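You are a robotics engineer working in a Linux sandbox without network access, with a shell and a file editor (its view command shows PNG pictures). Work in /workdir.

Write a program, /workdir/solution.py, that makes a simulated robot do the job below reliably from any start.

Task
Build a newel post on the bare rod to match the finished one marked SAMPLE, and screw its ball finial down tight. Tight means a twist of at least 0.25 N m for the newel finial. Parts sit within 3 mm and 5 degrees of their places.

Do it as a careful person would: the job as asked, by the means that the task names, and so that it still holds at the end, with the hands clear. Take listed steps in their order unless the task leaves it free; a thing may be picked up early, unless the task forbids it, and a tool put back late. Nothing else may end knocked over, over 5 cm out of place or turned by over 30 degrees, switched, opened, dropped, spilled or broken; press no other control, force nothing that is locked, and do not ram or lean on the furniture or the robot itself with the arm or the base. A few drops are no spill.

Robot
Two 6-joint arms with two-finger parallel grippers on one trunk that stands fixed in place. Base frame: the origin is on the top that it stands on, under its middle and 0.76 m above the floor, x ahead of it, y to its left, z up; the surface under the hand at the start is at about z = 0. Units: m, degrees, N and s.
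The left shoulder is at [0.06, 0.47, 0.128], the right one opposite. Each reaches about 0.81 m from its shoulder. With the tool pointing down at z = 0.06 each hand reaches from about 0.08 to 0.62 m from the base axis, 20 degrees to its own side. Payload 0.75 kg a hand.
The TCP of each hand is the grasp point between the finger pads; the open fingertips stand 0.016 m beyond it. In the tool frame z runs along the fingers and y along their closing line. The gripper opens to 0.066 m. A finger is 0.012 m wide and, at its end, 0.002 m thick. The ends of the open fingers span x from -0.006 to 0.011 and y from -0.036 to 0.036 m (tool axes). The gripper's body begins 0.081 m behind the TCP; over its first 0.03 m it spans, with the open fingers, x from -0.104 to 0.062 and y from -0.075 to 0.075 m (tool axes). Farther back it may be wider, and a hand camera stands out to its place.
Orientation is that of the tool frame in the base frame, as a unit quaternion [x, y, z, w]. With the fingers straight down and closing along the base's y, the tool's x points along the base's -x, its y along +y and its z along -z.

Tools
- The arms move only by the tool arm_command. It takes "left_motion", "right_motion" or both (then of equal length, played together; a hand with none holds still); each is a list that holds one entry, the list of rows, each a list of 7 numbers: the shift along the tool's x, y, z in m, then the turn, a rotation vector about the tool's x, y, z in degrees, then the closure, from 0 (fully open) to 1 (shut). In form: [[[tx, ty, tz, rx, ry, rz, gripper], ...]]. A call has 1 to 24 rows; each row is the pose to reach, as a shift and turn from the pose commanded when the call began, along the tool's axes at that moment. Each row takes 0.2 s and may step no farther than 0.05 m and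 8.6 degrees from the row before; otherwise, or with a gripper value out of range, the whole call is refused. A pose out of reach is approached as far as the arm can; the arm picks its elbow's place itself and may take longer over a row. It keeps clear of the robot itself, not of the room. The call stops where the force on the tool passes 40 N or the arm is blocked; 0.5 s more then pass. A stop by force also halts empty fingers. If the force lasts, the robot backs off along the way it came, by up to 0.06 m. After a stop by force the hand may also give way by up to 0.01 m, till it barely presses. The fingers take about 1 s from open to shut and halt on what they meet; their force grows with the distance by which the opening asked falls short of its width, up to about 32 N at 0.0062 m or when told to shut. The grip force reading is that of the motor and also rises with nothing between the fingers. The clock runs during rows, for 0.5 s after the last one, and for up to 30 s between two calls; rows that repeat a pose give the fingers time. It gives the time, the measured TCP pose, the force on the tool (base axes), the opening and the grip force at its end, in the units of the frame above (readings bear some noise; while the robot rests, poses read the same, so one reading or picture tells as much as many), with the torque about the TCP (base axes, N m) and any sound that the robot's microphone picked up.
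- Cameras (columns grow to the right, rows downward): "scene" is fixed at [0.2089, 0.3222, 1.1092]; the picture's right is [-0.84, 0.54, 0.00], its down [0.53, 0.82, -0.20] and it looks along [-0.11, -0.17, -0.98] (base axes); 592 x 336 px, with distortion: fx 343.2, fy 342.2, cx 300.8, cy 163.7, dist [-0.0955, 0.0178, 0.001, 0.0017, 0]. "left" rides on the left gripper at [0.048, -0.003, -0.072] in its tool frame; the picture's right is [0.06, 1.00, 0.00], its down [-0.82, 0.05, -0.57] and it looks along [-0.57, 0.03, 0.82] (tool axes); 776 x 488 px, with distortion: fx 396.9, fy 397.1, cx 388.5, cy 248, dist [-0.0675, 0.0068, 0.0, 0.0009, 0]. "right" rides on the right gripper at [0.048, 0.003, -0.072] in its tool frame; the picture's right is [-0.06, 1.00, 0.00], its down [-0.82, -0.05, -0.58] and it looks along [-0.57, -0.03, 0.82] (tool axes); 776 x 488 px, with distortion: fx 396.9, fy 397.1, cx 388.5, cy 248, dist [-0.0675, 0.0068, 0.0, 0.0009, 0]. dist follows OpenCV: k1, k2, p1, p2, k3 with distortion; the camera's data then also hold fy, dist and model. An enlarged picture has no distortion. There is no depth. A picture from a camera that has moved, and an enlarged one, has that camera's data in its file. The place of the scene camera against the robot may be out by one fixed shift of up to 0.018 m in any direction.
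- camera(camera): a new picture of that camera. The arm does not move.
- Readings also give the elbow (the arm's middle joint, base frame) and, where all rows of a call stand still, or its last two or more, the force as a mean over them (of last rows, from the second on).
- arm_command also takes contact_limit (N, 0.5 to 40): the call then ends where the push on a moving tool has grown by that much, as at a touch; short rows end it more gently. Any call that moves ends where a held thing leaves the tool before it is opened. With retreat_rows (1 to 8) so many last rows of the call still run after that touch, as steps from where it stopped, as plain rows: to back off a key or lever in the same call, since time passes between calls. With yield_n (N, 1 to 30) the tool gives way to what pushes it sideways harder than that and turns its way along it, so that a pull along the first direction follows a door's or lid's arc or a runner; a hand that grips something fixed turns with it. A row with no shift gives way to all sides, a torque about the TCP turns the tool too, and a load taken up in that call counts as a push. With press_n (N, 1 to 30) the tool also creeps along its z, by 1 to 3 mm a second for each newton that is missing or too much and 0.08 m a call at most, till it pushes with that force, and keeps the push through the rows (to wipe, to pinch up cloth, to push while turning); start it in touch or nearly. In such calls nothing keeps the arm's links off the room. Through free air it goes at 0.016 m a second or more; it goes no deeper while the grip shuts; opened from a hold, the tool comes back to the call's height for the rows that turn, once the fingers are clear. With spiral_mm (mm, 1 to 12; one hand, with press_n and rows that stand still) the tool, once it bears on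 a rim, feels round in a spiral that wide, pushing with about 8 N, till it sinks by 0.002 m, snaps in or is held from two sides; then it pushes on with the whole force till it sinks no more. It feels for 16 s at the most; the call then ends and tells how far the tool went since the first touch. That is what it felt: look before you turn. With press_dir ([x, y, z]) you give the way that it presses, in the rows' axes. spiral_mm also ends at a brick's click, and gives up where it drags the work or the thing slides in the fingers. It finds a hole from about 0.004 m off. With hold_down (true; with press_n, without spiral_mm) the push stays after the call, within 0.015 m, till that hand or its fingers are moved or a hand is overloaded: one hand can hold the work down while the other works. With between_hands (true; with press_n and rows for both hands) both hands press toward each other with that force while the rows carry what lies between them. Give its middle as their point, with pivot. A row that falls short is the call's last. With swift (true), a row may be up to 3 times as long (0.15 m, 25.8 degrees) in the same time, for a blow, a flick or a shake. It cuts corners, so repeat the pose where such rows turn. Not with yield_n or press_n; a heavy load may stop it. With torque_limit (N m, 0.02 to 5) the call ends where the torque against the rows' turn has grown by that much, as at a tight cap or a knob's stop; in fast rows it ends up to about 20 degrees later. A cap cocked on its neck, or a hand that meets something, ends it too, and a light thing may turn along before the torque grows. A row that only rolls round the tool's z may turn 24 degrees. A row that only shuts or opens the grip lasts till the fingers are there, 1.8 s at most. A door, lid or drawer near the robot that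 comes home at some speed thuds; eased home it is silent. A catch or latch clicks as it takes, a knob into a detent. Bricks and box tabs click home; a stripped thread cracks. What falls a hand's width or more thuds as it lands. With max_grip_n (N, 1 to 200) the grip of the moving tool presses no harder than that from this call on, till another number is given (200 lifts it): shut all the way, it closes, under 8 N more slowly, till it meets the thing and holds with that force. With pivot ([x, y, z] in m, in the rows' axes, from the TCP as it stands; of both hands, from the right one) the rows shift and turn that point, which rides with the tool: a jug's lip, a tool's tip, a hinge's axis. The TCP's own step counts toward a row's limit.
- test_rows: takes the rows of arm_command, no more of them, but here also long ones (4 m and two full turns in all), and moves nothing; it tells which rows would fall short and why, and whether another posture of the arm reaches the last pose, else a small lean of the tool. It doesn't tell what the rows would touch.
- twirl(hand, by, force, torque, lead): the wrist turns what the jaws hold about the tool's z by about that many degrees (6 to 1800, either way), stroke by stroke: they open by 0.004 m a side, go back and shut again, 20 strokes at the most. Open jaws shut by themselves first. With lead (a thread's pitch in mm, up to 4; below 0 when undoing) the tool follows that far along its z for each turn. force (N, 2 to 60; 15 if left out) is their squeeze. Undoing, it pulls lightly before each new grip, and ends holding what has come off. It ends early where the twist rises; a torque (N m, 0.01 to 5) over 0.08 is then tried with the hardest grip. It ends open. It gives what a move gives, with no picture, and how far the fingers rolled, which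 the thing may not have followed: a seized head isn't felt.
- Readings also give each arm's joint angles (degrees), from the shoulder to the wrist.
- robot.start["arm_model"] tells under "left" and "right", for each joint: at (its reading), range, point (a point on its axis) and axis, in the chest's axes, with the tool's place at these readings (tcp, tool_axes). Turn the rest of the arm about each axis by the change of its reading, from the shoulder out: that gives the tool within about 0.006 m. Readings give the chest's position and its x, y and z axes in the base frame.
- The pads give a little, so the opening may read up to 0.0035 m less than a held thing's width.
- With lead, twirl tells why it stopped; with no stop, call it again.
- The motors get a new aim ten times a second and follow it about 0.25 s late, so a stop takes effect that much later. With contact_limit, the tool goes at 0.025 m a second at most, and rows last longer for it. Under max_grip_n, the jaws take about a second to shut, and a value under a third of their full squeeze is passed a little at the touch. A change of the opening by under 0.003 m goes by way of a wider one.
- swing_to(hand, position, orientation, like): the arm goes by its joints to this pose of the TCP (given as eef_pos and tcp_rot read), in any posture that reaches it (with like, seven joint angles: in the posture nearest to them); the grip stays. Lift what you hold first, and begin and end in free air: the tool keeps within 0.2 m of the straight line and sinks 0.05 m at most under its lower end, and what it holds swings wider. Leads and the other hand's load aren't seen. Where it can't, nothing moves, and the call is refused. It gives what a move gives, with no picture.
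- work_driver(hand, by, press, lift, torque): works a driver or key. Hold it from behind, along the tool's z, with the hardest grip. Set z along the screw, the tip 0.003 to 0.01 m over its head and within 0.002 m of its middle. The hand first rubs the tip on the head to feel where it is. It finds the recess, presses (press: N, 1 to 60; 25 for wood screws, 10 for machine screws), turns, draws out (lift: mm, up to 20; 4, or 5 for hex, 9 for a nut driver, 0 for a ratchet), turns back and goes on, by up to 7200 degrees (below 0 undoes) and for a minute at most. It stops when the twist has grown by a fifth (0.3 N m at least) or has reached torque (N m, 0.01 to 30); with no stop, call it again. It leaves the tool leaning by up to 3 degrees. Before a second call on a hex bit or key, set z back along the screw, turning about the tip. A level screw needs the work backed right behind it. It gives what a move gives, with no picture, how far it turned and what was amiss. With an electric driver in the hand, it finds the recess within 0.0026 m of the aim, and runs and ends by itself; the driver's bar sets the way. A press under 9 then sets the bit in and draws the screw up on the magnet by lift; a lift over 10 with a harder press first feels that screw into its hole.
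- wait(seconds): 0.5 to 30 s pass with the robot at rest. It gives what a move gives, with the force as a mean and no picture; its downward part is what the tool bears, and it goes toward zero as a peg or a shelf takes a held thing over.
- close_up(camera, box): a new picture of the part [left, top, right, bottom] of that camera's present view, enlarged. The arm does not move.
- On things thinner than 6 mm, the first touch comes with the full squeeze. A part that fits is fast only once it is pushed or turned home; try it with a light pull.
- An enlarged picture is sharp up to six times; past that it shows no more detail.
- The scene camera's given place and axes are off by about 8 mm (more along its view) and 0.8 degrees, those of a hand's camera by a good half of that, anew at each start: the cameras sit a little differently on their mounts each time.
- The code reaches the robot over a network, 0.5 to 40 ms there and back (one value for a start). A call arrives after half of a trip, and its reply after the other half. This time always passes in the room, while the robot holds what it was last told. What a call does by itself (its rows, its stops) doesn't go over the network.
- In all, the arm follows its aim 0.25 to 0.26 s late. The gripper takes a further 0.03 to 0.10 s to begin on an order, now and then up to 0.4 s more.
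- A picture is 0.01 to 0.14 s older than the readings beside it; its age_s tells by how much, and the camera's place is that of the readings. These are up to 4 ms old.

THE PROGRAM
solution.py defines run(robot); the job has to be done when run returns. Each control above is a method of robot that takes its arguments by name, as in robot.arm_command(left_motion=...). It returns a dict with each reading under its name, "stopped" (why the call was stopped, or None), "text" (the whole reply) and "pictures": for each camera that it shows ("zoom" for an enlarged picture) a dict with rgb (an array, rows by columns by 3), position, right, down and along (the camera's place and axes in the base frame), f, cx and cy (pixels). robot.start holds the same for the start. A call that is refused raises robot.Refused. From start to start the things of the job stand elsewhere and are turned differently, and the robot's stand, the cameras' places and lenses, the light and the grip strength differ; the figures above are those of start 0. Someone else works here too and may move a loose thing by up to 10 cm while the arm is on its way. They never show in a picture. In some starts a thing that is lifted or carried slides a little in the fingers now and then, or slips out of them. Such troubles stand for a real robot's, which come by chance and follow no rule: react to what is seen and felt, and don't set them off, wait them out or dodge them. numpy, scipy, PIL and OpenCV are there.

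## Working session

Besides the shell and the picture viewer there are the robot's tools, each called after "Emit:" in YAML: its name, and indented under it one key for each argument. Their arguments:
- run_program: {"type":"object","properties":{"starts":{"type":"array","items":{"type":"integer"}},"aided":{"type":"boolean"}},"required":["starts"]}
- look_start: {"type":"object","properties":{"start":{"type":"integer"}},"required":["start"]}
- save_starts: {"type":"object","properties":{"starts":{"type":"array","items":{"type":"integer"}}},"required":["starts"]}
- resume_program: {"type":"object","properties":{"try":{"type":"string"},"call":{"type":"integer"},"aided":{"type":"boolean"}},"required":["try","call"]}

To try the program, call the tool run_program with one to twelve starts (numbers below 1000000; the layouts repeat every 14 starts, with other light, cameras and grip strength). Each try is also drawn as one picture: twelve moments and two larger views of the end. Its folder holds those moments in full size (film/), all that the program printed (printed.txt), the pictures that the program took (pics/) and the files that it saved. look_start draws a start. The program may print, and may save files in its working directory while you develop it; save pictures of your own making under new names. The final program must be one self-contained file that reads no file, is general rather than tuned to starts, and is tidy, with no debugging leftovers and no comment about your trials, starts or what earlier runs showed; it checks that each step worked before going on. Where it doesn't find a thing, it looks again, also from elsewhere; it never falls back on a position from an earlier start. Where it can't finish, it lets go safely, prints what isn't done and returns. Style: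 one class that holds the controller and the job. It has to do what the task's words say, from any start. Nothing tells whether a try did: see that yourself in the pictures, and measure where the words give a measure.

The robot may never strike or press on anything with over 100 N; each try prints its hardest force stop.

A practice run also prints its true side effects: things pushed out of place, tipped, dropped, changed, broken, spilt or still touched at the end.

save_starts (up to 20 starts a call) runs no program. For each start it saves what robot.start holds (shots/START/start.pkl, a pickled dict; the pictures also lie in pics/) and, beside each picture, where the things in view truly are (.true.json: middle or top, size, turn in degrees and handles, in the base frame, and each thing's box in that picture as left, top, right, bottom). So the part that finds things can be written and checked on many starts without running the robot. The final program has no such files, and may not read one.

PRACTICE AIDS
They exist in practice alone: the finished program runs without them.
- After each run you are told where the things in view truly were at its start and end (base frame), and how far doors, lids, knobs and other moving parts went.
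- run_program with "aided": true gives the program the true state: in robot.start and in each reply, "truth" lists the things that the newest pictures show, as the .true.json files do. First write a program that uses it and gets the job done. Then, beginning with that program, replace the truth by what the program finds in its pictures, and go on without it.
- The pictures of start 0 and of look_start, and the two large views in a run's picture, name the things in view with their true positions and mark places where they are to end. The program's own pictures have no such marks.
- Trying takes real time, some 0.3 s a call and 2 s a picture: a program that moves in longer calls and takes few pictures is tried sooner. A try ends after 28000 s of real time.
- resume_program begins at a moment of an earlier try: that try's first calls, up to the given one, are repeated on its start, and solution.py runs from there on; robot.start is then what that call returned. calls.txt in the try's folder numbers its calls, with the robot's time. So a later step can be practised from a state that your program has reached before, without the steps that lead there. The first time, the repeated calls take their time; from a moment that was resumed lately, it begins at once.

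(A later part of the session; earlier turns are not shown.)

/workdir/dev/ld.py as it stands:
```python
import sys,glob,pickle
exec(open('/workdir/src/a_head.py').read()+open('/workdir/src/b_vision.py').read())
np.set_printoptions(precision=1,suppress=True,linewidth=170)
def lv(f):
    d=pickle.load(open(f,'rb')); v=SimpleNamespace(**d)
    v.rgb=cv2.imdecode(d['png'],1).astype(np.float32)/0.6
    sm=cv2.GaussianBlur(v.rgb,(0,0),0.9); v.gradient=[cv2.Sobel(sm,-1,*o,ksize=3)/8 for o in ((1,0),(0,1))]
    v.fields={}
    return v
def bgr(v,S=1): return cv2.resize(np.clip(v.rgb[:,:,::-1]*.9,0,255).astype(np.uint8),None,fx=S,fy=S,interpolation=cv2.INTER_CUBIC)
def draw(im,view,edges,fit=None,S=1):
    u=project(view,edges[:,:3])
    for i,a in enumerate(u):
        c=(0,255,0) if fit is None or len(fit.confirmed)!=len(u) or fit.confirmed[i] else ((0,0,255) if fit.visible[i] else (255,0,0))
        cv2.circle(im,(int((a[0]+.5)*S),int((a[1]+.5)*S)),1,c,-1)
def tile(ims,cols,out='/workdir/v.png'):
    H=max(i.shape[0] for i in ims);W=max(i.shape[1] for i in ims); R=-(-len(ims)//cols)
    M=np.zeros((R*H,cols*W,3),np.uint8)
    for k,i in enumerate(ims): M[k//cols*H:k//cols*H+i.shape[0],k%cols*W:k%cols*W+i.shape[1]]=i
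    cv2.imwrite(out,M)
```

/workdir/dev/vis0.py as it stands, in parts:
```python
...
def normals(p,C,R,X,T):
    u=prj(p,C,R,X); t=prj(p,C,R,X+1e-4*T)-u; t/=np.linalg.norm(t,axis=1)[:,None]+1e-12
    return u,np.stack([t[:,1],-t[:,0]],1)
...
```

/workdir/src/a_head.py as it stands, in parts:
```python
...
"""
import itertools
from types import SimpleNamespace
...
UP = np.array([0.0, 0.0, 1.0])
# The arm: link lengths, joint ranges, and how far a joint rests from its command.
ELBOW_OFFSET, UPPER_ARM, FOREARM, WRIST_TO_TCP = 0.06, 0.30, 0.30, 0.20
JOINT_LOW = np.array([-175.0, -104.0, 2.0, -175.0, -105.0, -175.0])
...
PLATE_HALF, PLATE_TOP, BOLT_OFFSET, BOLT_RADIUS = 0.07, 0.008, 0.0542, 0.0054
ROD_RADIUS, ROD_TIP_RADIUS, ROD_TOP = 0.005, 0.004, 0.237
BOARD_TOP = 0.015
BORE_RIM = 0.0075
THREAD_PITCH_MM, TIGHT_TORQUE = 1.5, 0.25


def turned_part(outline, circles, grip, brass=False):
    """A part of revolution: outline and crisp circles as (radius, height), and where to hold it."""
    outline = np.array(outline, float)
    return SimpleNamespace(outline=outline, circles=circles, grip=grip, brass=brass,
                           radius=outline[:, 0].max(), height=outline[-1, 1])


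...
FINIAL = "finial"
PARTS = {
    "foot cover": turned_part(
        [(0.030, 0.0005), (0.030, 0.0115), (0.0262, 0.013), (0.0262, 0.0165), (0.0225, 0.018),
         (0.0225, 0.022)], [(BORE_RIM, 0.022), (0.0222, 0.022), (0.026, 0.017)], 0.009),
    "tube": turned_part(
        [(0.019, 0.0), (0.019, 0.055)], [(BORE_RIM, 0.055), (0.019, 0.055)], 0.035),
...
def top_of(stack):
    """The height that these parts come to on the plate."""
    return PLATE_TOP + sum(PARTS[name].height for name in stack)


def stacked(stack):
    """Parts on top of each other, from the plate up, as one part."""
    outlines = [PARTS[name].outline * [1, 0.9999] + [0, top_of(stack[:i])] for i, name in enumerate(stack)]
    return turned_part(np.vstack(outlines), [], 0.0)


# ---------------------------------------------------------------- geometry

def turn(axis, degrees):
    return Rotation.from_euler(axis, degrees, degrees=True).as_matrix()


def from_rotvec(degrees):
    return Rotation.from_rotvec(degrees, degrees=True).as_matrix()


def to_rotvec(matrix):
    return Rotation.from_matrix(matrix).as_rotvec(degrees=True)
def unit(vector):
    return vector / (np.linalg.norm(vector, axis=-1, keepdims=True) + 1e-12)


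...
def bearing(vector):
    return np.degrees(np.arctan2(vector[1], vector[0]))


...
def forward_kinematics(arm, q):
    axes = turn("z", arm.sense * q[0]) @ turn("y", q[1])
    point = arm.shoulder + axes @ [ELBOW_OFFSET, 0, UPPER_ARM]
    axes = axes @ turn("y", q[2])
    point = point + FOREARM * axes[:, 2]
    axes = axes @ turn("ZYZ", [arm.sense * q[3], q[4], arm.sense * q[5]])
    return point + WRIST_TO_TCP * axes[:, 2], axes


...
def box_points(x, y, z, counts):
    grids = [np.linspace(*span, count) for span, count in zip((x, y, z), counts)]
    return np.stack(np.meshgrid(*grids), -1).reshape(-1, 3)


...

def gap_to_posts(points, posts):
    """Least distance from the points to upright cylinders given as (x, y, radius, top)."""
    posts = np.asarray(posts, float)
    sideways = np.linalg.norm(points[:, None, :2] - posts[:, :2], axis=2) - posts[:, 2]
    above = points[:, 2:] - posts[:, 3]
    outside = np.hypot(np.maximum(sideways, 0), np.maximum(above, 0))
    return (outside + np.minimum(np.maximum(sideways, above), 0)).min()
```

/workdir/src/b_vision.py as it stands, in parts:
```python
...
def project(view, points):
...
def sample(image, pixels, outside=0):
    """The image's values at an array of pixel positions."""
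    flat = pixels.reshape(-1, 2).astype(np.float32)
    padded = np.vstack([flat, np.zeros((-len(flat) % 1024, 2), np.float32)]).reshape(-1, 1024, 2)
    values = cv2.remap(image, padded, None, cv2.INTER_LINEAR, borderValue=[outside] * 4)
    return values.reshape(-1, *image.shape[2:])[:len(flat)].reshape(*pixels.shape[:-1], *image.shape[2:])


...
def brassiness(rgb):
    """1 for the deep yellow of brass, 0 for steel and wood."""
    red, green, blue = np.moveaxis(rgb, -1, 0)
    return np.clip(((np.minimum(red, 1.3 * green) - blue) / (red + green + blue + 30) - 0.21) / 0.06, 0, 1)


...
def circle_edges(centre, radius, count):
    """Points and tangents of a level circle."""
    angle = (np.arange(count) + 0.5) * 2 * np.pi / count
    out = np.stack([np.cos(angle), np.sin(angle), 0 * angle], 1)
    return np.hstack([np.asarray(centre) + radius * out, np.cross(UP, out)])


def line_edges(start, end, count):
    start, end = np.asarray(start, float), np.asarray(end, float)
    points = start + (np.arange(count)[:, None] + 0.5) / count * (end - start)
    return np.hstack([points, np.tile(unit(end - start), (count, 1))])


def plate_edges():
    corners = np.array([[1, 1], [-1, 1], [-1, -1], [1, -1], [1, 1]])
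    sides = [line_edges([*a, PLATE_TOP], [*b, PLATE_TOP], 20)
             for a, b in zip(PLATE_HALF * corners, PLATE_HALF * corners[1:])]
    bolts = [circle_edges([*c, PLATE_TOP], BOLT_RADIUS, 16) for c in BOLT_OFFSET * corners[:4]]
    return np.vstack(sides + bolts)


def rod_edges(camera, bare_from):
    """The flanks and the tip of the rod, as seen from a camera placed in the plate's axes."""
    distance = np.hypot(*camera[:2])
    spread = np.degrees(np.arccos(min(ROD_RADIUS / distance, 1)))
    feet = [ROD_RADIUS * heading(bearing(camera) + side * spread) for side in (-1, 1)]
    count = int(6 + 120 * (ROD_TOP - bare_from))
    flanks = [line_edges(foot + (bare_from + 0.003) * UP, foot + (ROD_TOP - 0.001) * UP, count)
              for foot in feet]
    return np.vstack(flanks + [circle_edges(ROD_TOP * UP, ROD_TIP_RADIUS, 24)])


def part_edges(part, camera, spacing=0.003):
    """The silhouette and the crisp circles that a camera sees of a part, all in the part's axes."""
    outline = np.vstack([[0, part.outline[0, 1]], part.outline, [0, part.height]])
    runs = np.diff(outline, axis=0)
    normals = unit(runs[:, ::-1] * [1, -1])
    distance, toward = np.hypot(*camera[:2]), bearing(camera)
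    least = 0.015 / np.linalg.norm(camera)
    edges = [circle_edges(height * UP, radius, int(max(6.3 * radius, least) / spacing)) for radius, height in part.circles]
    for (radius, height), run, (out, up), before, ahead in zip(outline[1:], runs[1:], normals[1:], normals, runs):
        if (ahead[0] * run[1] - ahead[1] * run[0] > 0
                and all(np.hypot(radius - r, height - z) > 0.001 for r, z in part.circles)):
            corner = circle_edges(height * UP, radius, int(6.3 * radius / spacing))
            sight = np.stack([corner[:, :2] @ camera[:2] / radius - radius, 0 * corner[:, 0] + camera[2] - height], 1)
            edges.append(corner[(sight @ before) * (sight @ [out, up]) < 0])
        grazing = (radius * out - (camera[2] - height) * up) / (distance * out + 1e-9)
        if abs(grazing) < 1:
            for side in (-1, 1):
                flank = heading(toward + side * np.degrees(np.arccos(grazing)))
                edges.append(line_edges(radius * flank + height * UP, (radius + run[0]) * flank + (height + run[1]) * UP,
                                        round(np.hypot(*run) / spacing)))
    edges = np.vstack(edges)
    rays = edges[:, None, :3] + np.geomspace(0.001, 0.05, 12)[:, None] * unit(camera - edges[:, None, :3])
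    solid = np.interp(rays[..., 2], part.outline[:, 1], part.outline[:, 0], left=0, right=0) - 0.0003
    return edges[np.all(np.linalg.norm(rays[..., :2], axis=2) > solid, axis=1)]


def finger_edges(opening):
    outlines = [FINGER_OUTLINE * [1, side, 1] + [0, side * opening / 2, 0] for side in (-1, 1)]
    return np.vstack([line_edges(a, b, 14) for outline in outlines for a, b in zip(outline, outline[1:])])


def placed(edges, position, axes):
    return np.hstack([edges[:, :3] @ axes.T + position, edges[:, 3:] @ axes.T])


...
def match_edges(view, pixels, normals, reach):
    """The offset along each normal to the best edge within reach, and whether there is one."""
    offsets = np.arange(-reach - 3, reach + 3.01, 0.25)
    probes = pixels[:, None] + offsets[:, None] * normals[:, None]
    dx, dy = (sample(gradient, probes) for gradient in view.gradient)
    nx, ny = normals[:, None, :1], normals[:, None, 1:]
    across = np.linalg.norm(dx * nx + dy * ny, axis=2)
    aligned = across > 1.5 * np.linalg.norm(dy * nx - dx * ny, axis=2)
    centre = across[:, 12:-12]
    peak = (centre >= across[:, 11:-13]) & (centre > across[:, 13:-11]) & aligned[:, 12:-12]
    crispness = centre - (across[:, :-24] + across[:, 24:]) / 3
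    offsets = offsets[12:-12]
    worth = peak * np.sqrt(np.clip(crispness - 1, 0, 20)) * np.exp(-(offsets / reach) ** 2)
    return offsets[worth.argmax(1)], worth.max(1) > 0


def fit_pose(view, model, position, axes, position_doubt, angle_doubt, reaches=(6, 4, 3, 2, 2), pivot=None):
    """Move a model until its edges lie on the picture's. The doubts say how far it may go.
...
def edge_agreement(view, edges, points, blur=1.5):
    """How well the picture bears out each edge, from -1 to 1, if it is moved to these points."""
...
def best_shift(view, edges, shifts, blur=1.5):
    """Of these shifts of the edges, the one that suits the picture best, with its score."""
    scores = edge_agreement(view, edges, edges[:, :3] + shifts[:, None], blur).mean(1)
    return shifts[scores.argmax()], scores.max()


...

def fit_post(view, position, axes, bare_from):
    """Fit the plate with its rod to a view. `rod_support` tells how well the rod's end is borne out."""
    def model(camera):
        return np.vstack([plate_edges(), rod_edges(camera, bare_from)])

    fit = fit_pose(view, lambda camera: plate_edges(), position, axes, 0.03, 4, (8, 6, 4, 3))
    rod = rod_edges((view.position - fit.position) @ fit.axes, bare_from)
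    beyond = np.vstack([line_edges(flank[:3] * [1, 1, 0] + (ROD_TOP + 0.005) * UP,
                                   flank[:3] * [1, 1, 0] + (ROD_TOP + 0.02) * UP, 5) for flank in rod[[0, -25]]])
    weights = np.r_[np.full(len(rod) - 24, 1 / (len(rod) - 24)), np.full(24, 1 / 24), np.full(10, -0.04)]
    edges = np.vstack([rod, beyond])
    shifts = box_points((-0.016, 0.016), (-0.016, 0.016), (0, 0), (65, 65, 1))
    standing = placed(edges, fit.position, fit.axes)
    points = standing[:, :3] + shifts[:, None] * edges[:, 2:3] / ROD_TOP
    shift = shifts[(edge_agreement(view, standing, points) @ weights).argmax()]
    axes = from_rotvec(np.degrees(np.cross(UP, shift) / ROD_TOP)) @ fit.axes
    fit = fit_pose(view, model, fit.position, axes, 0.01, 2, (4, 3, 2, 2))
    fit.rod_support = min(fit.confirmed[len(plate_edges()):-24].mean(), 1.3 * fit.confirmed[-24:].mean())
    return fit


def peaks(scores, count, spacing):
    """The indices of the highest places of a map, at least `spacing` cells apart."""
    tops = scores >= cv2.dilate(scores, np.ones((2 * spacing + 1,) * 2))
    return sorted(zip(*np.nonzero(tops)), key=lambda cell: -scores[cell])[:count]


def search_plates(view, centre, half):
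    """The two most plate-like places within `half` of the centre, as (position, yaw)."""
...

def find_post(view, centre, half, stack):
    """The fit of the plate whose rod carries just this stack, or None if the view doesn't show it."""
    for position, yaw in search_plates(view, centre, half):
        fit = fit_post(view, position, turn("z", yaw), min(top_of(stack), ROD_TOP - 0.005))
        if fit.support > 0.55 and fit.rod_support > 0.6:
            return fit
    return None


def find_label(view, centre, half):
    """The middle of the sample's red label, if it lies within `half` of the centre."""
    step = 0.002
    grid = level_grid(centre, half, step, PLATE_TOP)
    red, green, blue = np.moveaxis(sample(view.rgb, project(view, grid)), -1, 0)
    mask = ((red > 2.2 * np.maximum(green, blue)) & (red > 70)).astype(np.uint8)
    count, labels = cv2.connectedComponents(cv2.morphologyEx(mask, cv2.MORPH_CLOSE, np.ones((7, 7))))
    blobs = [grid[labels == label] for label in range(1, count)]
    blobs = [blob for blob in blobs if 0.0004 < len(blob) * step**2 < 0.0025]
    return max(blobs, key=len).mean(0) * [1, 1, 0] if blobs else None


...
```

```bash
cd /workdir && python3 - <<'E'
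a=open('src/a_head.py').read()
a=a.replace('''def gap_to_posts(''','''def link_points(arm, q):
    """Points along the middle of the upper arm and the forearm."""
    upper = turn("z", arm.sense * q[0]) @ turn("y", q[1])
    elbow = arm.shoulder + upper @ [ELBOW_OFFSET, 0, UPPER_ARM]
    return np.vstack([arm.shoulder + np.outer(np.linspace(0.15, UPPER_ARM, 6), upper[:, 2]),
                      elbow + np.outer(np.linspace(0, FOREARM, 11), (upper @ turn("y", q[2]))[:, 2])])


def gap_to_posts(''')
a=a.replace("ELBOW_OFFSET, UPPER_ARM, FOREARM, WRIST_TO_TCP = 0.06, 0.30, 0.30, 0.20","ELBOW_OFFSET, UPPER_ARM, FOREARM, WRIST_TO_TCP, LINK_RADIUS = 0.06, 0.30, 0.30, 0.20, 0.033")
a=a.replace('''THREAD_PITCH_MM, TIGHT_TORQUE = 1.5, 0.25
''','''THREAD_PITCH, TIGHT_TORQUE = 0.0015, 0.25

# The lean of the fingers that lets the rod pass the gripper, and a height that clears both posts.
THREADING_LEAN, CLEAR_HEIGHT = 44, 0.36

# Where a hand looks for things on its own side of the bench, the nearest place first.
SEARCH_SPOTS = [(0.12, 0.17), (0.14, 0.28), (0.2, 0.05), (0.26, 0.22), (0.06, 0.14), (0.3, 0.0)]
''')
a=a.replace('''def turn(axis, degrees):
    return Rotation.from_euler(axis, degrees, degrees=True).as_matrix()
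''','''def turn(axis, degrees):
    """The rotation matrix about the x, y or z axis."""
    i, j = {"x": (1, 2), "y": (2, 0), "z": (0, 1)}[axis]
    matrix = np.eye(3)
    matrix[i, i] = matrix[j, j] = np.cos(np.radians(degrees))
    matrix[j, i] = np.sin(np.radians(degrees))
    matrix[i, j] = -matrix[j, i]
    return matrix
''').replace('axes @ turn("ZYZ", [arm.sense * q[3], q[4], arm.sense * q[5]])','axes @ turn("z", arm.sense * q[3]) @ turn("y", q[4]) @ turn("z", arm.sense * q[5])')
open('src/a_head.py','w').write(a)

b=open('src/b_vision.py').read()
b+='''

def read_order(view, foot, axes):
    """The order of the parts on a finished post, by the outline and the colour at every height."""
    names = [name for name in PARTS if name != FINIAL]
    camera = (view.position - foot) @ axes

    @functools.cache
    def merit(name, below):
        part, height = PARTS[name], top_of(below) * UP
        edges = part_edges(turned_part(part.outline, [], 0.0), camera - height, 0.001)
        across = np.abs(edges[:, :3] @ unit(np.cross(UP, camera))) > 0.9 * np.hypot(*edges[:, :2].T)
        flanks = placed(edges[across], foot + axes @ height, axes)
        agreement = edge_agreement(view, flanks, flanks[:, :3]).mean()
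        front = box_points((0, 0), (-0.008, 0.008), (0.003, part.height - 0.003), (1, 5, 9)) + height
        front = (front + [0.8 * part.radius, 0, 0]) @ (axes @ turn("z", bearing(camera))).T + foot
        brass = brassiness(sample(view.rgb, project(view, front))).mean()
        return part.height * (agreement + 0.5 * (brass if part.brass else -brass))

    best = max(itertools.permutations(names),
               key=lambda order: sum(merit(name, frozenset(order[:i])) for i, name in enumerate(order)))
    return [*best, FINIAL]
'''
open('src/b_vision.py','w').write(b)
a=open('src/a_head.py').read().replace('import itertools','import functools\nimport itertools'); open('src/a_head.py','w').write(a)
E
cat > dev/t_samp.py <<'E'
exec(open('/workdir/dev/ld.py').read())
import time
for f in sorted(glob.glob('/workdir/runs/016*/view_003*')+glob.glob('/workdir/runs/016*/view_005*')):
    v=lv(f); s=np.array([.15,.12 if '003' in f else -.24,0]); t=time.time(); fit=find_post(v,s,.25,[]); l=find_label(v,s,.25)
    print(f[14:], fit and (fit.position*1000,round(fit.support,2),round(fit.rod_support,2)), l if l is None else l*1000,'%.1f'%(time.time()-t))
for f in sorted(glob.glob('/workdir/runs/016*/view_03[46]*')):
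    v=lv(f); t=time.time(); out=[]
    for p,yaw in search_plates(v,np.array([.09,-.33,0]),.09):
        fit=fit_pose(v,lambda c:plate_edges(),p,turn('z',yaw),.02,1,(8,6,4,3)); out.append(fit)
    fit=max(out,key=lambda f:f.support); s0=fit.support
    top=top_of(list(PARTS)[:-1]); ball=PARTS[FINIAL]; seat=fit.position+top*fit.axes[:,2]
    e=placed(part_edges(ball,v.position-seat),seat,np.eye(3)); side=v.axes[:,0]
    sh,sc=best_shift(v,e,np.linspace(-.012,.012,49)[:,None]*side)
    axes=from_rotvec(np.degrees(np.cross(UP,sh)/top))@fit.axes
    order=read_order(v,fit.position,axes); whole=stacked(order)
    f2=fit_pose(v,lambda c:np.vstack([plate_edges(),part_edges(whole,c)]),fit.position,axes,.005,1,(4,3,2))
    print(f[14:-8],fit.position*1000,'%.2f %.2f'%(s0,out[0].support),'shift %.1f %.2f'%(1000*sh@side,sc),order==list(PARTS) or order,'%.2f'%f2.confirmed[len(plate_edges()):].mean(),'%.1f'%(time.time()-t))
for f in sorted(glob.glob('/workdir/runs/016*/view_032*')):
    v=lv(f); fit=find_post(v,np.array([.14,-.02,0]),.05,[]); print(f[14:],fit and (fit.position*1000,fit.axes[:,2]*57,round(fit.support,2),round(fit.rod_support,2)))
E
python3 dev/t_samp.py
```

```text
016_start16/view_003_run.pkl None None 1.6
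016_start16/view_005_run.pkl None [  77.5 -342.4    0. ] 1.7
016_start17/view_003_run.pkl (array([140.4, -26.2,  -6.1]), np.float64(0.98), np.float64(0.98)) None 1.4
016_start17/view_005_run.pkl None [  57.4 -307.5    0. ] 1.6
016_start20/view_003_run.pkl None None 1.6
016_start20/view_005_run.pkl None [  70.4 -269.8    0. ] 1.6
016_start22/view_003_run.pkl (array([115.5, -12.9,   0.2]), np.float64(0.96), np.float64(0.92)) None 1.5
016_start22/view_005_run.pkl None [ 115.5 -329.1    0. ] 1.6
016_start23/view_003_run.pkl (array([173.1, -29.3,  -1.8]), np.float64(0.99), np.float64(0.98)) None 1.4
016_start23/view_005_run.pkl None [  71.1 -233.3    0. ] 1.7
016_start24/view_003_run.pkl (array([125.1, -18.8,  -2.9]), np.float64(0.95), np.float64(0.81)) None 1.5
016_start24/view_005_run.pkl None [  64.2 -280.9    0. ] 1.7
016_start16/view_034 [ 112.8 -324.4    0.6] 0.93 0.93 shift 0.0 0.25 True 0.79 1.3
016_start16/view_036 [ 115.4 -323.2    1.7] 0.90 0.90 shift -1.0 0.23 True 0.76 1.3
016_start17/view_034 [ 127.8 -323.    -0.5] 0.94 0.94 shift 0.0 0.23 True 0.78 1.3
016_start17/view_036 [ 129.8 -321.6    1.4] 0.90 0.90 shift -1.0 0.20 True 0.73 1.1
016_start20/view_034 [ 116.3 -288.6    1.1] 0.92 0.92 shift 0.5 0.25 True 0.79 1.1
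016_start20/view_036 [ 117.  -289.5    1.1] 0.80 0.80 shift 2.0 0.20 True 0.74 1.3
016_start22/view_034 [ 131.8 -318.8   -0. ] 0.94 0.94 shift 1.0 0.23 True 0.78 1.4
016_start22/view_036 [ 133.9 -318.3    1.8] 0.76 0.76 shift 0.0 0.23 True 0.76 1.4
016_start23/view_034 [ 114.6 -287.6   -0.5] 0.95 0.95 shift -0.5 0.28 True 0.80 1.2
016_start23/view_036 [ 116.4 -286.6    0.1] 0.81 0.81 shift 0.5 0.26 True 0.69 1.3
016_start24/view_034 [ 134.4 -286.1   -0.4] 0.94 0.94 shift 0.5 0.24 True 0.74 1.2
016_start24/view_036 [ 135.  -286.7    1. ] 0.71 0.71 shift 1.5 0.19 True 0.74 1.3
016_start16/view_032_run.pkl (array([120.1, -18.7,  -2.3]), array([ 0.1, -0. , 57. ]), np.float64(0.79), np.float64(0.65))
016_start17/view_032_run.pkl (array([144.4, -40.9,  -2.3]), array([ 1.8, -1.5, 56.9]), np.float64(0.59), np.float64(0.82))
016_start20/view_032_run.pkl (array([141.5, -16.2,   1.3]), array([ 0.2, -0.4, 57. ]), np.float64(0.87), np.float64(0.87))
016_start22/view_032_run.pkl (array([117.4, -25. ,  -2.8]), array([-0. ,  0.4, 57. ]), np.float64(0.86), np.float64(0.82))
016_start23/view_032_run.pkl None
016_start24/view_032_run.pkl (array([146.7, -21.3,  -2.3]), array([-0.2, -0.5, 57. ]), np.float64(0.86), np.float64(0.86))
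```

```bash
cd /workdir && cat > /tmp/a.py <<'E'
exec(open('/workdir/dev/ld.py').read())
ims=[]
for f in sorted(glob.glob('/workdir/runs/016*/view_032*')):
    v=lv(f); p,yaw=search_plates(v,np.array([.14,-.02,0]),.05)[0]
    fit=fit_post(v,p,turn('z',yaw),PLATE_TOP); print(p*1000,yaw,fit.position*1000,fit.axes[:,2]*57,fit.support,fit.rod_support)
    cam=(v.position-fit.position)@fit.axes
    im=bgr(v,2); draw(im,v,placed(np.vstack([plate_edges(),rod_edges(cam,PLATE_TOP)]),fit.position,fit.axes),fit,2)
    ims.append(im[::-1,::-1][:,450:1100].copy())
tile(ims,3)
E
python3 /tmp/a.py
```

```text
[122. -20.   0.] 0 [120.1 -18.7  -2.3] [ 0.1 -0.  57. ] 0.7948717948717948 0.65
[146. -42.   0.] 84 [144.4 -40.9  -2.3] [ 1.8 -1.5 56.9] 0.5897435897435898 0.8181818181818182
[140. -16.   0.] 84 [141.5 -16.2   1.3] [ 0.2 -0.4 57. ] 0.8717948717948718 0.8666666666666667
[120. -26.   0.] 87 [117.4 -25.   -2.8] [-0.   0.4 57. ] 0.8589743589743589 0.8181818181818182
[154. -32.   0.] 81 [151.8 -29.8  -1.9] [ 1.6 -1.7 57. ] 0.594017094017094 0.5958333333333333
[148. -24.   0.] 84 [146.7 -21.3  -2.3] [-0.2 -0.5 57. ] 0.8589743589743589 0.8636363636363636
```

View /workdir/v.png

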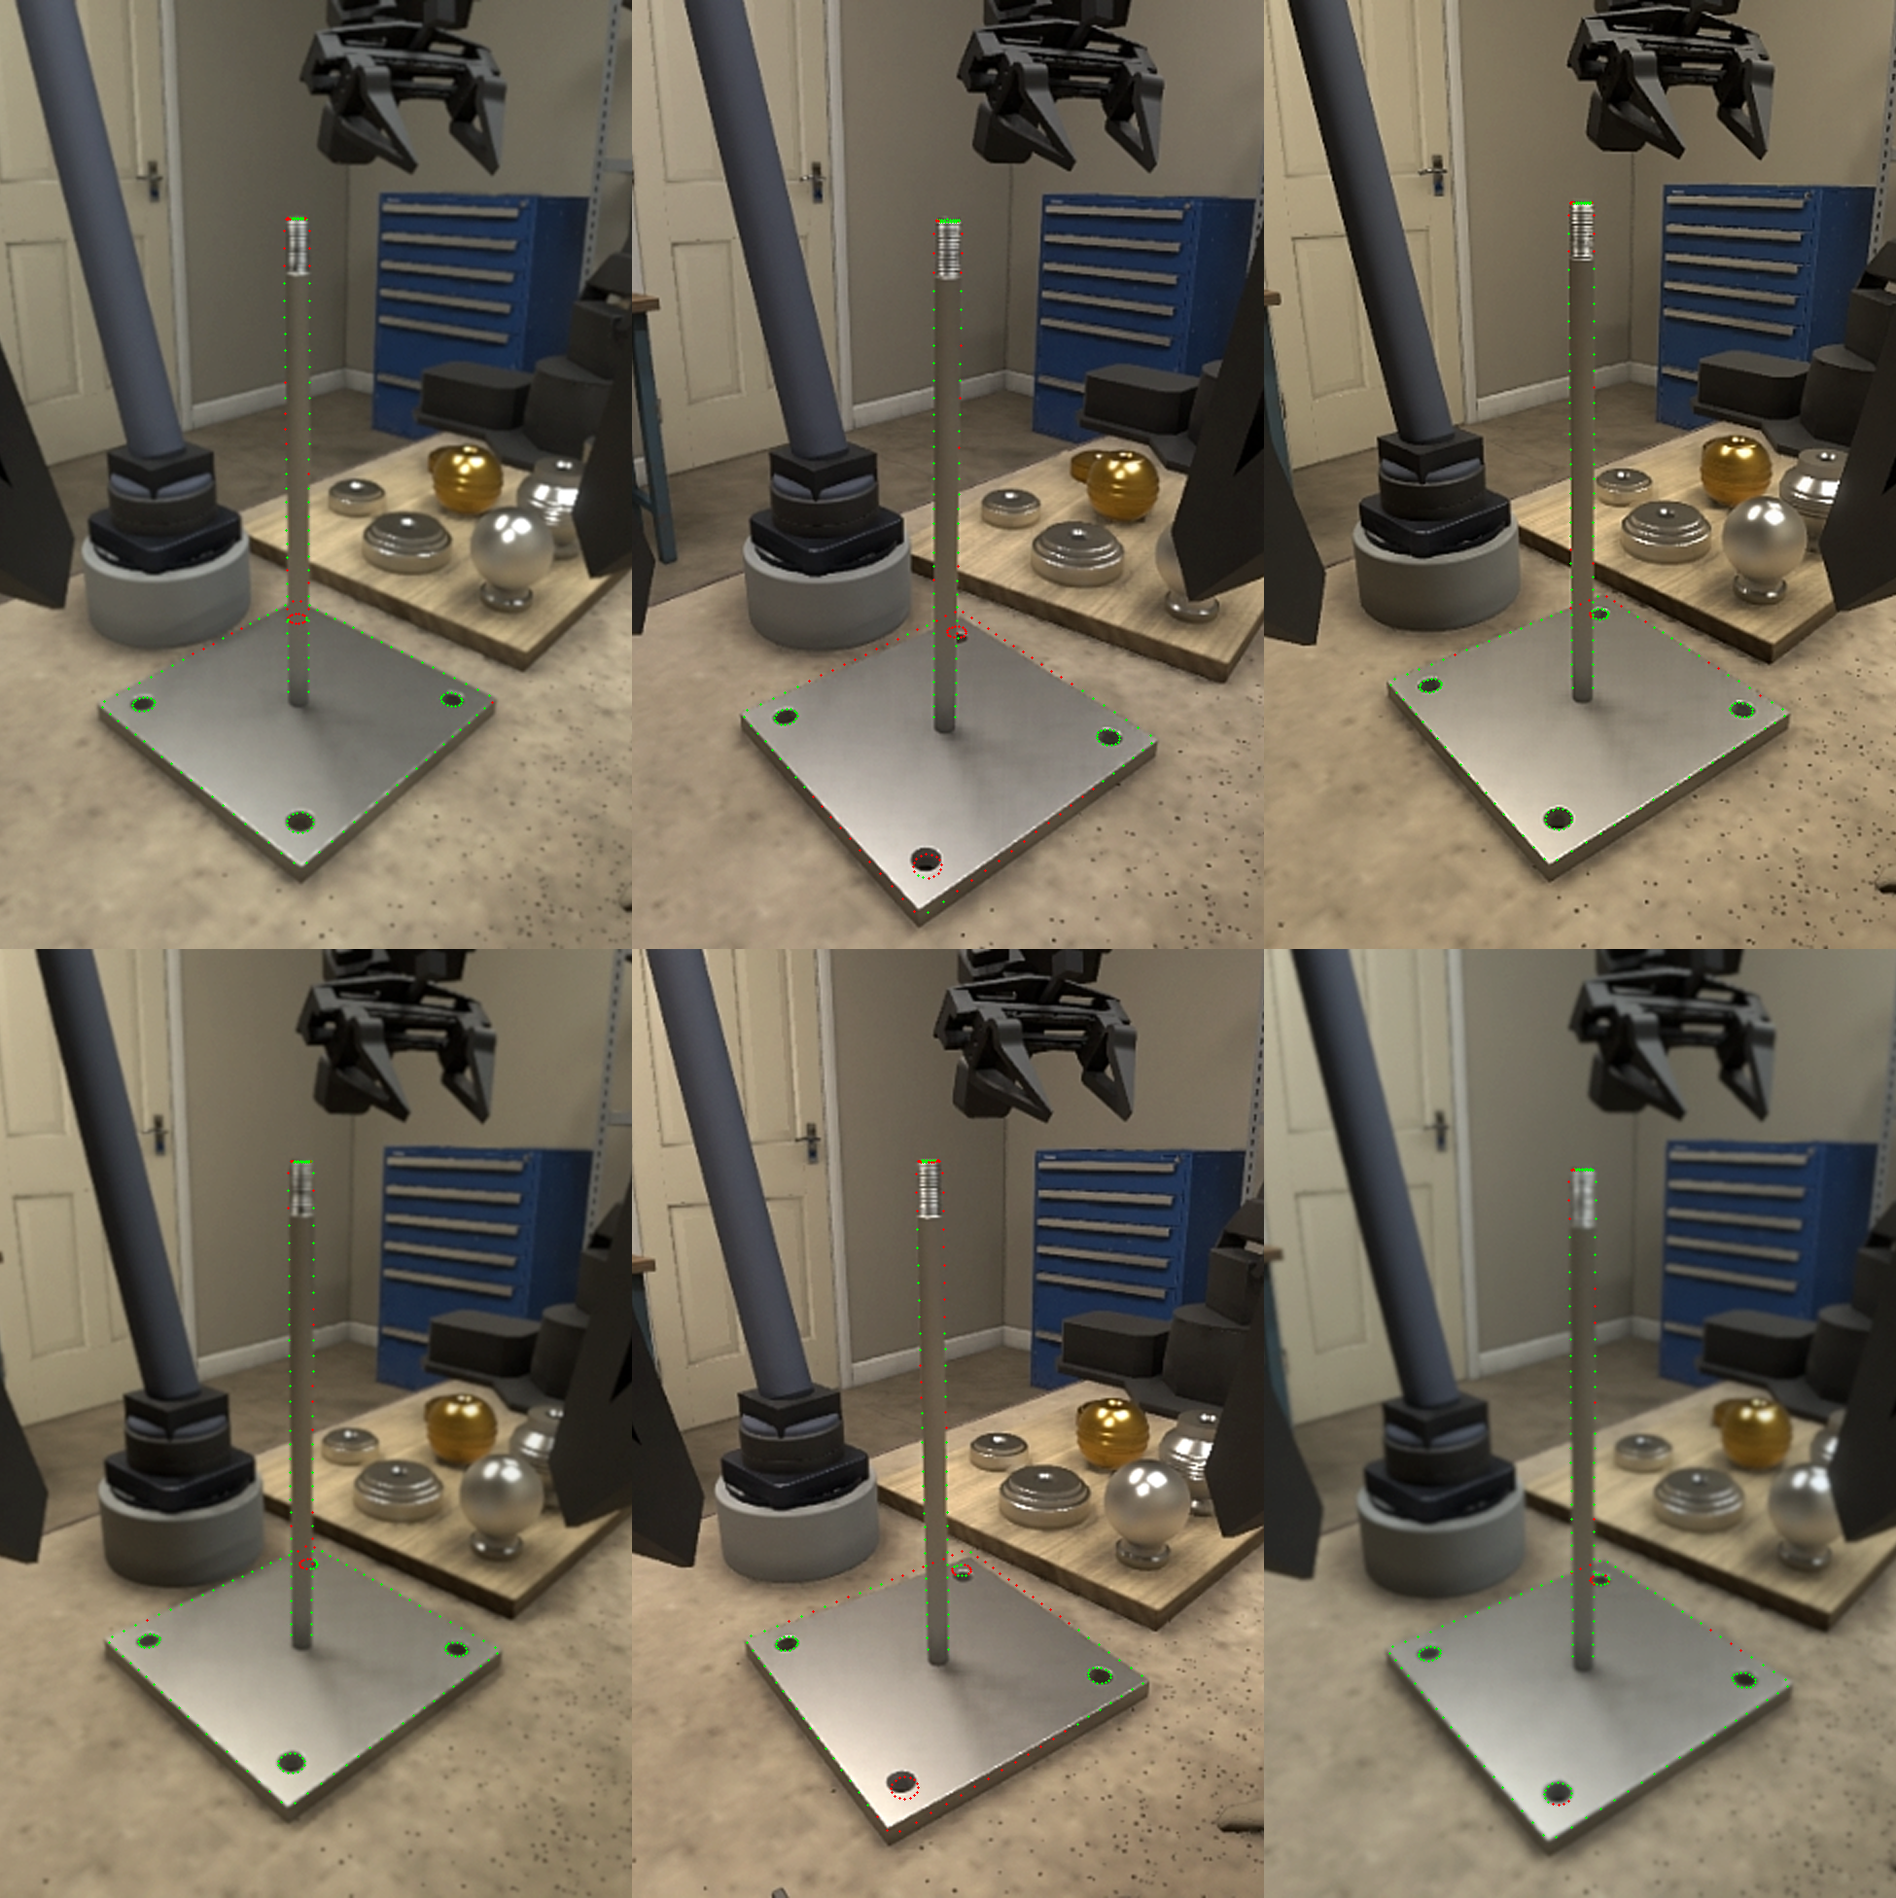

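```bash
cd /workdir && python3 - <<'E'
a=open('src/a_head.py').read()
old=a[a.index('def stacked(stack):'):a.index('# ---------------------------------------------------------------- geometry')]
a=a.replace(old,'''def stacked(stack):
    """The rod with these parts on it, from the plate up, as one part."""
    outlines = [PARTS[name].outline * [1, 0.9999] + [0, top_of(stack[:i])] for i, name in enumerate(stack)]
    if FINIAL not in stack:
        outlines.append([(ROD_RADIUS, top_of(stack)), (ROD_RADIUS, ROD_TOP)])
    return turned_part(np.vstack(outlines), [], 0.0)


''')
open('src/a_head.py','w').write(a)
b=open('src/b_vision.py').read()
old=b[b.index('    edges = np.vstack(edges)\n    rays'):b.index('def finger_edges')]
b=b.replace(old,'''    return unhidden(np.vstack(edges), part, camera)


def unhidden(edges, part, camera):
    """The edges that the part doesn't hide from the camera."""
    rays = edges[:, None, :3] + np.geomspace(0.001, 0.25, 24)[:, None] * unit(camera - edges[:, None, :3])
    solid = np.interp(rays[..., 2], part.outline[:, 1], part.outline[:, 0], left=0, right=0) - 0.0003
    return edges[np.all(np.linalg.norm(rays[..., :2], axis=2) > solid, axis=1)]


''')
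b=b.replace('''    probes = pixels[:, None] + offsets[:, None] * normals[:, None]
    dx, dy = (sample(gradient, probes) for gradient in view.gradient)
''','''    probes = pixels[:, None] + offsets[:, None] * normals[:, None]
    probes = probes + np.multiply.outer([-1.3, 0, 1.3], normals[:, None, ::-1] * [1, -1])
    dx, dy = (sample(gradient, probes).mean(0) for gradient in view.gradient)
''')
old=b[b.index('def fit_post('):b.index('def peaks(')]
b=b.replace(old,'''def fit_post(view, position, axes, stack, doubt):
    """Fit the plate and its rod to a view, tilting them by about `doubt` degrees at the most.

    The result's `tip` is the top of the rod, and `rod_support` how well the picture shows it.
    """
    def plate(camera):
        return unhidden(plate_edges(), stacked(stack), camera)

    def rod(camera):
        return rod_edges(camera, top_of(stack))

    fit = fit_pose(view, plate, position, axes, (0.03, 0.03, 0.007 * doubt), (doubt, doubt, 4), (8, 6, 4, 3))
    edges = rod((view.position - fit.position) @ fit.axes)
    flanks = len(edges) - TIP_POINTS
    beyond = [line_edges(flank[:3] * [1, 1, 0] + (ROD_TOP + 0.005) * UP, flank[:3] * [1, 1, 0] + (ROD_TOP + 0.02) * UP, 5)
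              for flank in edges[[0, flanks - 1]]]
    weights = np.r_[np.full(flanks, 1 / max(flanks, 30)), np.full(TIP_POINTS, 1 / TIP_POINTS), np.full(10, -0.04)]
    edges = np.vstack([edges, *beyond])
    half = min(0.008 * doubt, 0.016)
    shifts = box_points((-half, half), (-half, half), (0, 0), (2 * int(half / 0.0005) + 1,) * 2 + (1,))
    standing = placed(edges, fit.position, fit.axes)
    points = standing[:, :3] + shifts[:, None] * edges[:, 2:3] / ROD_TOP
    shift = shifts[(edge_agreement(view, standing, points) @ weights).argmax()]
    axes = from_rotvec(np.degrees(np.cross(UP, shift) / ROD_TOP)) @ fit.axes
    fit = fit_pose(view, lambda camera: np.vstack([plate(camera), rod(camera)]), fit.position, axes,
                   (0.01, 0.01, 0.007 * doubt), (doubt / 2, doubt / 2, 2), (4, 3, 2, 2))
    fit.rod_support = fit.confirmed[-TIP_POINTS - flanks:] @ weights[:-10] / weights[:-10].sum()
    fit.tip = fit.position + ROD_TOP * fit.axes[:, 2]
    return fit


''')
b=b.replace('[circle_edges(ROD_TOP * UP, ROD_TIP_RADIUS, 24)]','[circle_edges(ROD_TOP * UP, ROD_TIP_RADIUS, TIP_POINTS)]')
old=b[b.index('def find_post('):b.index('def find_label(')]
b=b.replace(old,'''def find_post(view, centre, half, stack, doubt):
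    """The fit of the plate whose rod carries just this stack, or None if the view doesn't show it."""
    for position, yaw in search_plates(view, centre, half):
        fit = fit_post(view, position, turn("z", yaw), stack, doubt)
        if fit.support > 0.6 and fit.rod_support > 0.55:
            return fit
    return None


def find_plates(view, centre, half):
    """The fits of the plates near the centre, whatever stands on them."""
    fits = [fit_pose(view, lambda camera: plate_edges(), position, turn("z", yaw), 0.02, 1, (8, 6, 4, 3))
            for position, yaw in search_plates(view, centre, half)]
    return [fit for fit in fits if fit.support > 0.6]


''')
b=b.replace('''    least = 0.015 / np.linalg.norm(camera)
''','''    least = 0.013 / np.linalg.norm(camera - part.height * UP)
''')
open('src/b_vision.py','w').write(b)
a=open('src/a_head.py').read().replace('ROD_RADIUS, ROD_TIP_RADIUS, ROD_TOP = 0.005, 0.004, 0.237','ROD_RADIUS, ROD_TIP_RADIUS, ROD_TOP, TIP_POINTS = 0.005, 0.004, 0.237, 24'); open('src/a_head.py','w').write(a)
E
cat > /tmp/a.py <<'E'
exec(open('/workdir/dev/ld.py').read())
for pat,dbt in (('032',.5),('008',4),('011',4),('014',.5),('023',4),('026',4),('029',.5)):
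  out=[]
  for f in sorted(glob.glob('/workdir/runs/016*/view_%s*'%pat)):
    v=lv(f); p,yaw=search_plates(v,np.array([.14,-.02,0]),.1)[0]; fit=fit_post(v,p,turn('z',yaw),[],dbt); out.append('%s %.2f %.2f'%(fit.axes[:2,2]*57,fit.support,fit.rod_support))
  print(pat,*out,sep=' | ')
for f in sorted(glob.glob('/workdir/runs/016*/view_00[35]*')):
    v=lv(f); s=np.array([.15,.12 if '003' in f else -.24,0]); print(f[14:],[(x.position*1000,round(float(x.support),2)) for x in find_plates(v,s,.25)])
E
python3 /tmp/a.py
```

```text
032 | [ 0.4 -0.3] 0.82 0.69 | [-0.7  0.9] 0.83 0.86 | [-0.5  0.3] 0.85 0.88 | [0.3 0.1] 0.89 0.82 | [-0.  -0.2] 0.86 0.71 | [ 0.  -0.7] 0.86 0.85
008 | [-0.6  2.3] 1.00 0.99 | [-0.5 -1.5] 1.00 1.00 | [0.8 1.6] 1.00 1.00 | [ 1. -1.] 1.00 0.98 | [-0.8 -0.2] 0.98 0.99 | [ 2.9 -0.4] 1.00 1.00
011 | [0.8 1.8] 0.99 1.00 | [0.5 0.8] 0.98 0.99 | [0.3 1.9] 0.98 0.99 | [1.1 1.7] 0.99 0.96 | [-0.5 -1.8] 0.92 0.99 | [-0.3  0.2] 0.98 0.96
014 | [-0.1 -0. ] 1.00 1.00 | [-0.1  0. ] 1.00 1.00 | [-0.1  0. ] 1.00 1.00 | [-0.1  0.1] 0.69 0.37 | [-0.3 -0. ] 0.98 0.90 | [0.1 0. ] 1.00 1.00
023 | [-3.3  1.7] 1.00 1.00 | [ 1.9 -0.8] 1.00 1.00 | [-0.2  1.6] 1.00 1.00 | [-5.   0.6] 0.99 0.94 | [-0.2 -2.5] 0.97 1.00 | [2.3 2. ] 0.97 0.85
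026 | [-0.7  1.1] 0.97 0.96 | [ 0.9 -0.4] 0.99 1.00 | [-0.9  1.5] 0.98 0.98 | [-0.1  0.6] 0.97 0.96 | [0.  0.7] 0.98 0.99 | [-0.8  1.4] 0.99 1.00
029 | [-0.2  0.3] 0.99 0.96 | [ 0. -0.] 1.00 1.00 | [-0.1  0. ] 1.00 1.00 | [-0.1  0.2] 0.98 0.92 | [-0.2 -0. ] 1.00 0.98 | [0.2 0.1] 1.00 1.00
016_start16/view_003_run.pkl [(array([133.7, -42.2,  11.5]), 0.99)]
016_start16/view_005_run.pkl [(array([ 135.7, -350.6,   -3.3]), 0.81), (array([154.5, -46.5, -22.6]), 0.98)]
016_start17/view_003_run.pkl [(array([140.4, -26.3,  -6.5]), 0.99)]
016_start17/view_005_run.pkl [(array([ 116.7, -308.8,    4.3]), 0.78), (array([128.2, -27.3,  11.2]), 0.98)]
016_start20/view_003_run.pkl [(array([132.1, -39.4,   6.3]), 0.97)]
016_start20/view_005_run.pkl [(array([159.3, -31. , -14.5]), 0.98), (array([ 119.1, -299.6,   -4.4]), 0.78)]
016_start22/view_003_run.pkl [(array([115.5, -12.8,   0.5]), 0.98)]
016_start22/view_005_run.pkl [(array([162.3, -41.2, -18. ]), 0.98), (array([ 169.7, -334.1,   -6. ]), 0.88)]
016_start23/view_003_run.pkl [(array([173.1, -29.2,  -1.6]), 0.99)]
016_start23/view_005_run.pkl [(array([163.2,  -8.6,  11.4]), 0.98), (array([ 119.9, -264.2,   -0.4]), 0.76)]
016_start24/view_003_run.pkl [(array([125. , -18.8,  -2.9]), 0.98)]
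016_start24/view_005_run.pkl [(array([137.4, -41.6, -10.4]), 0.98), (array([ 117.3, -304.1,    0.8]), 0.79)]
```

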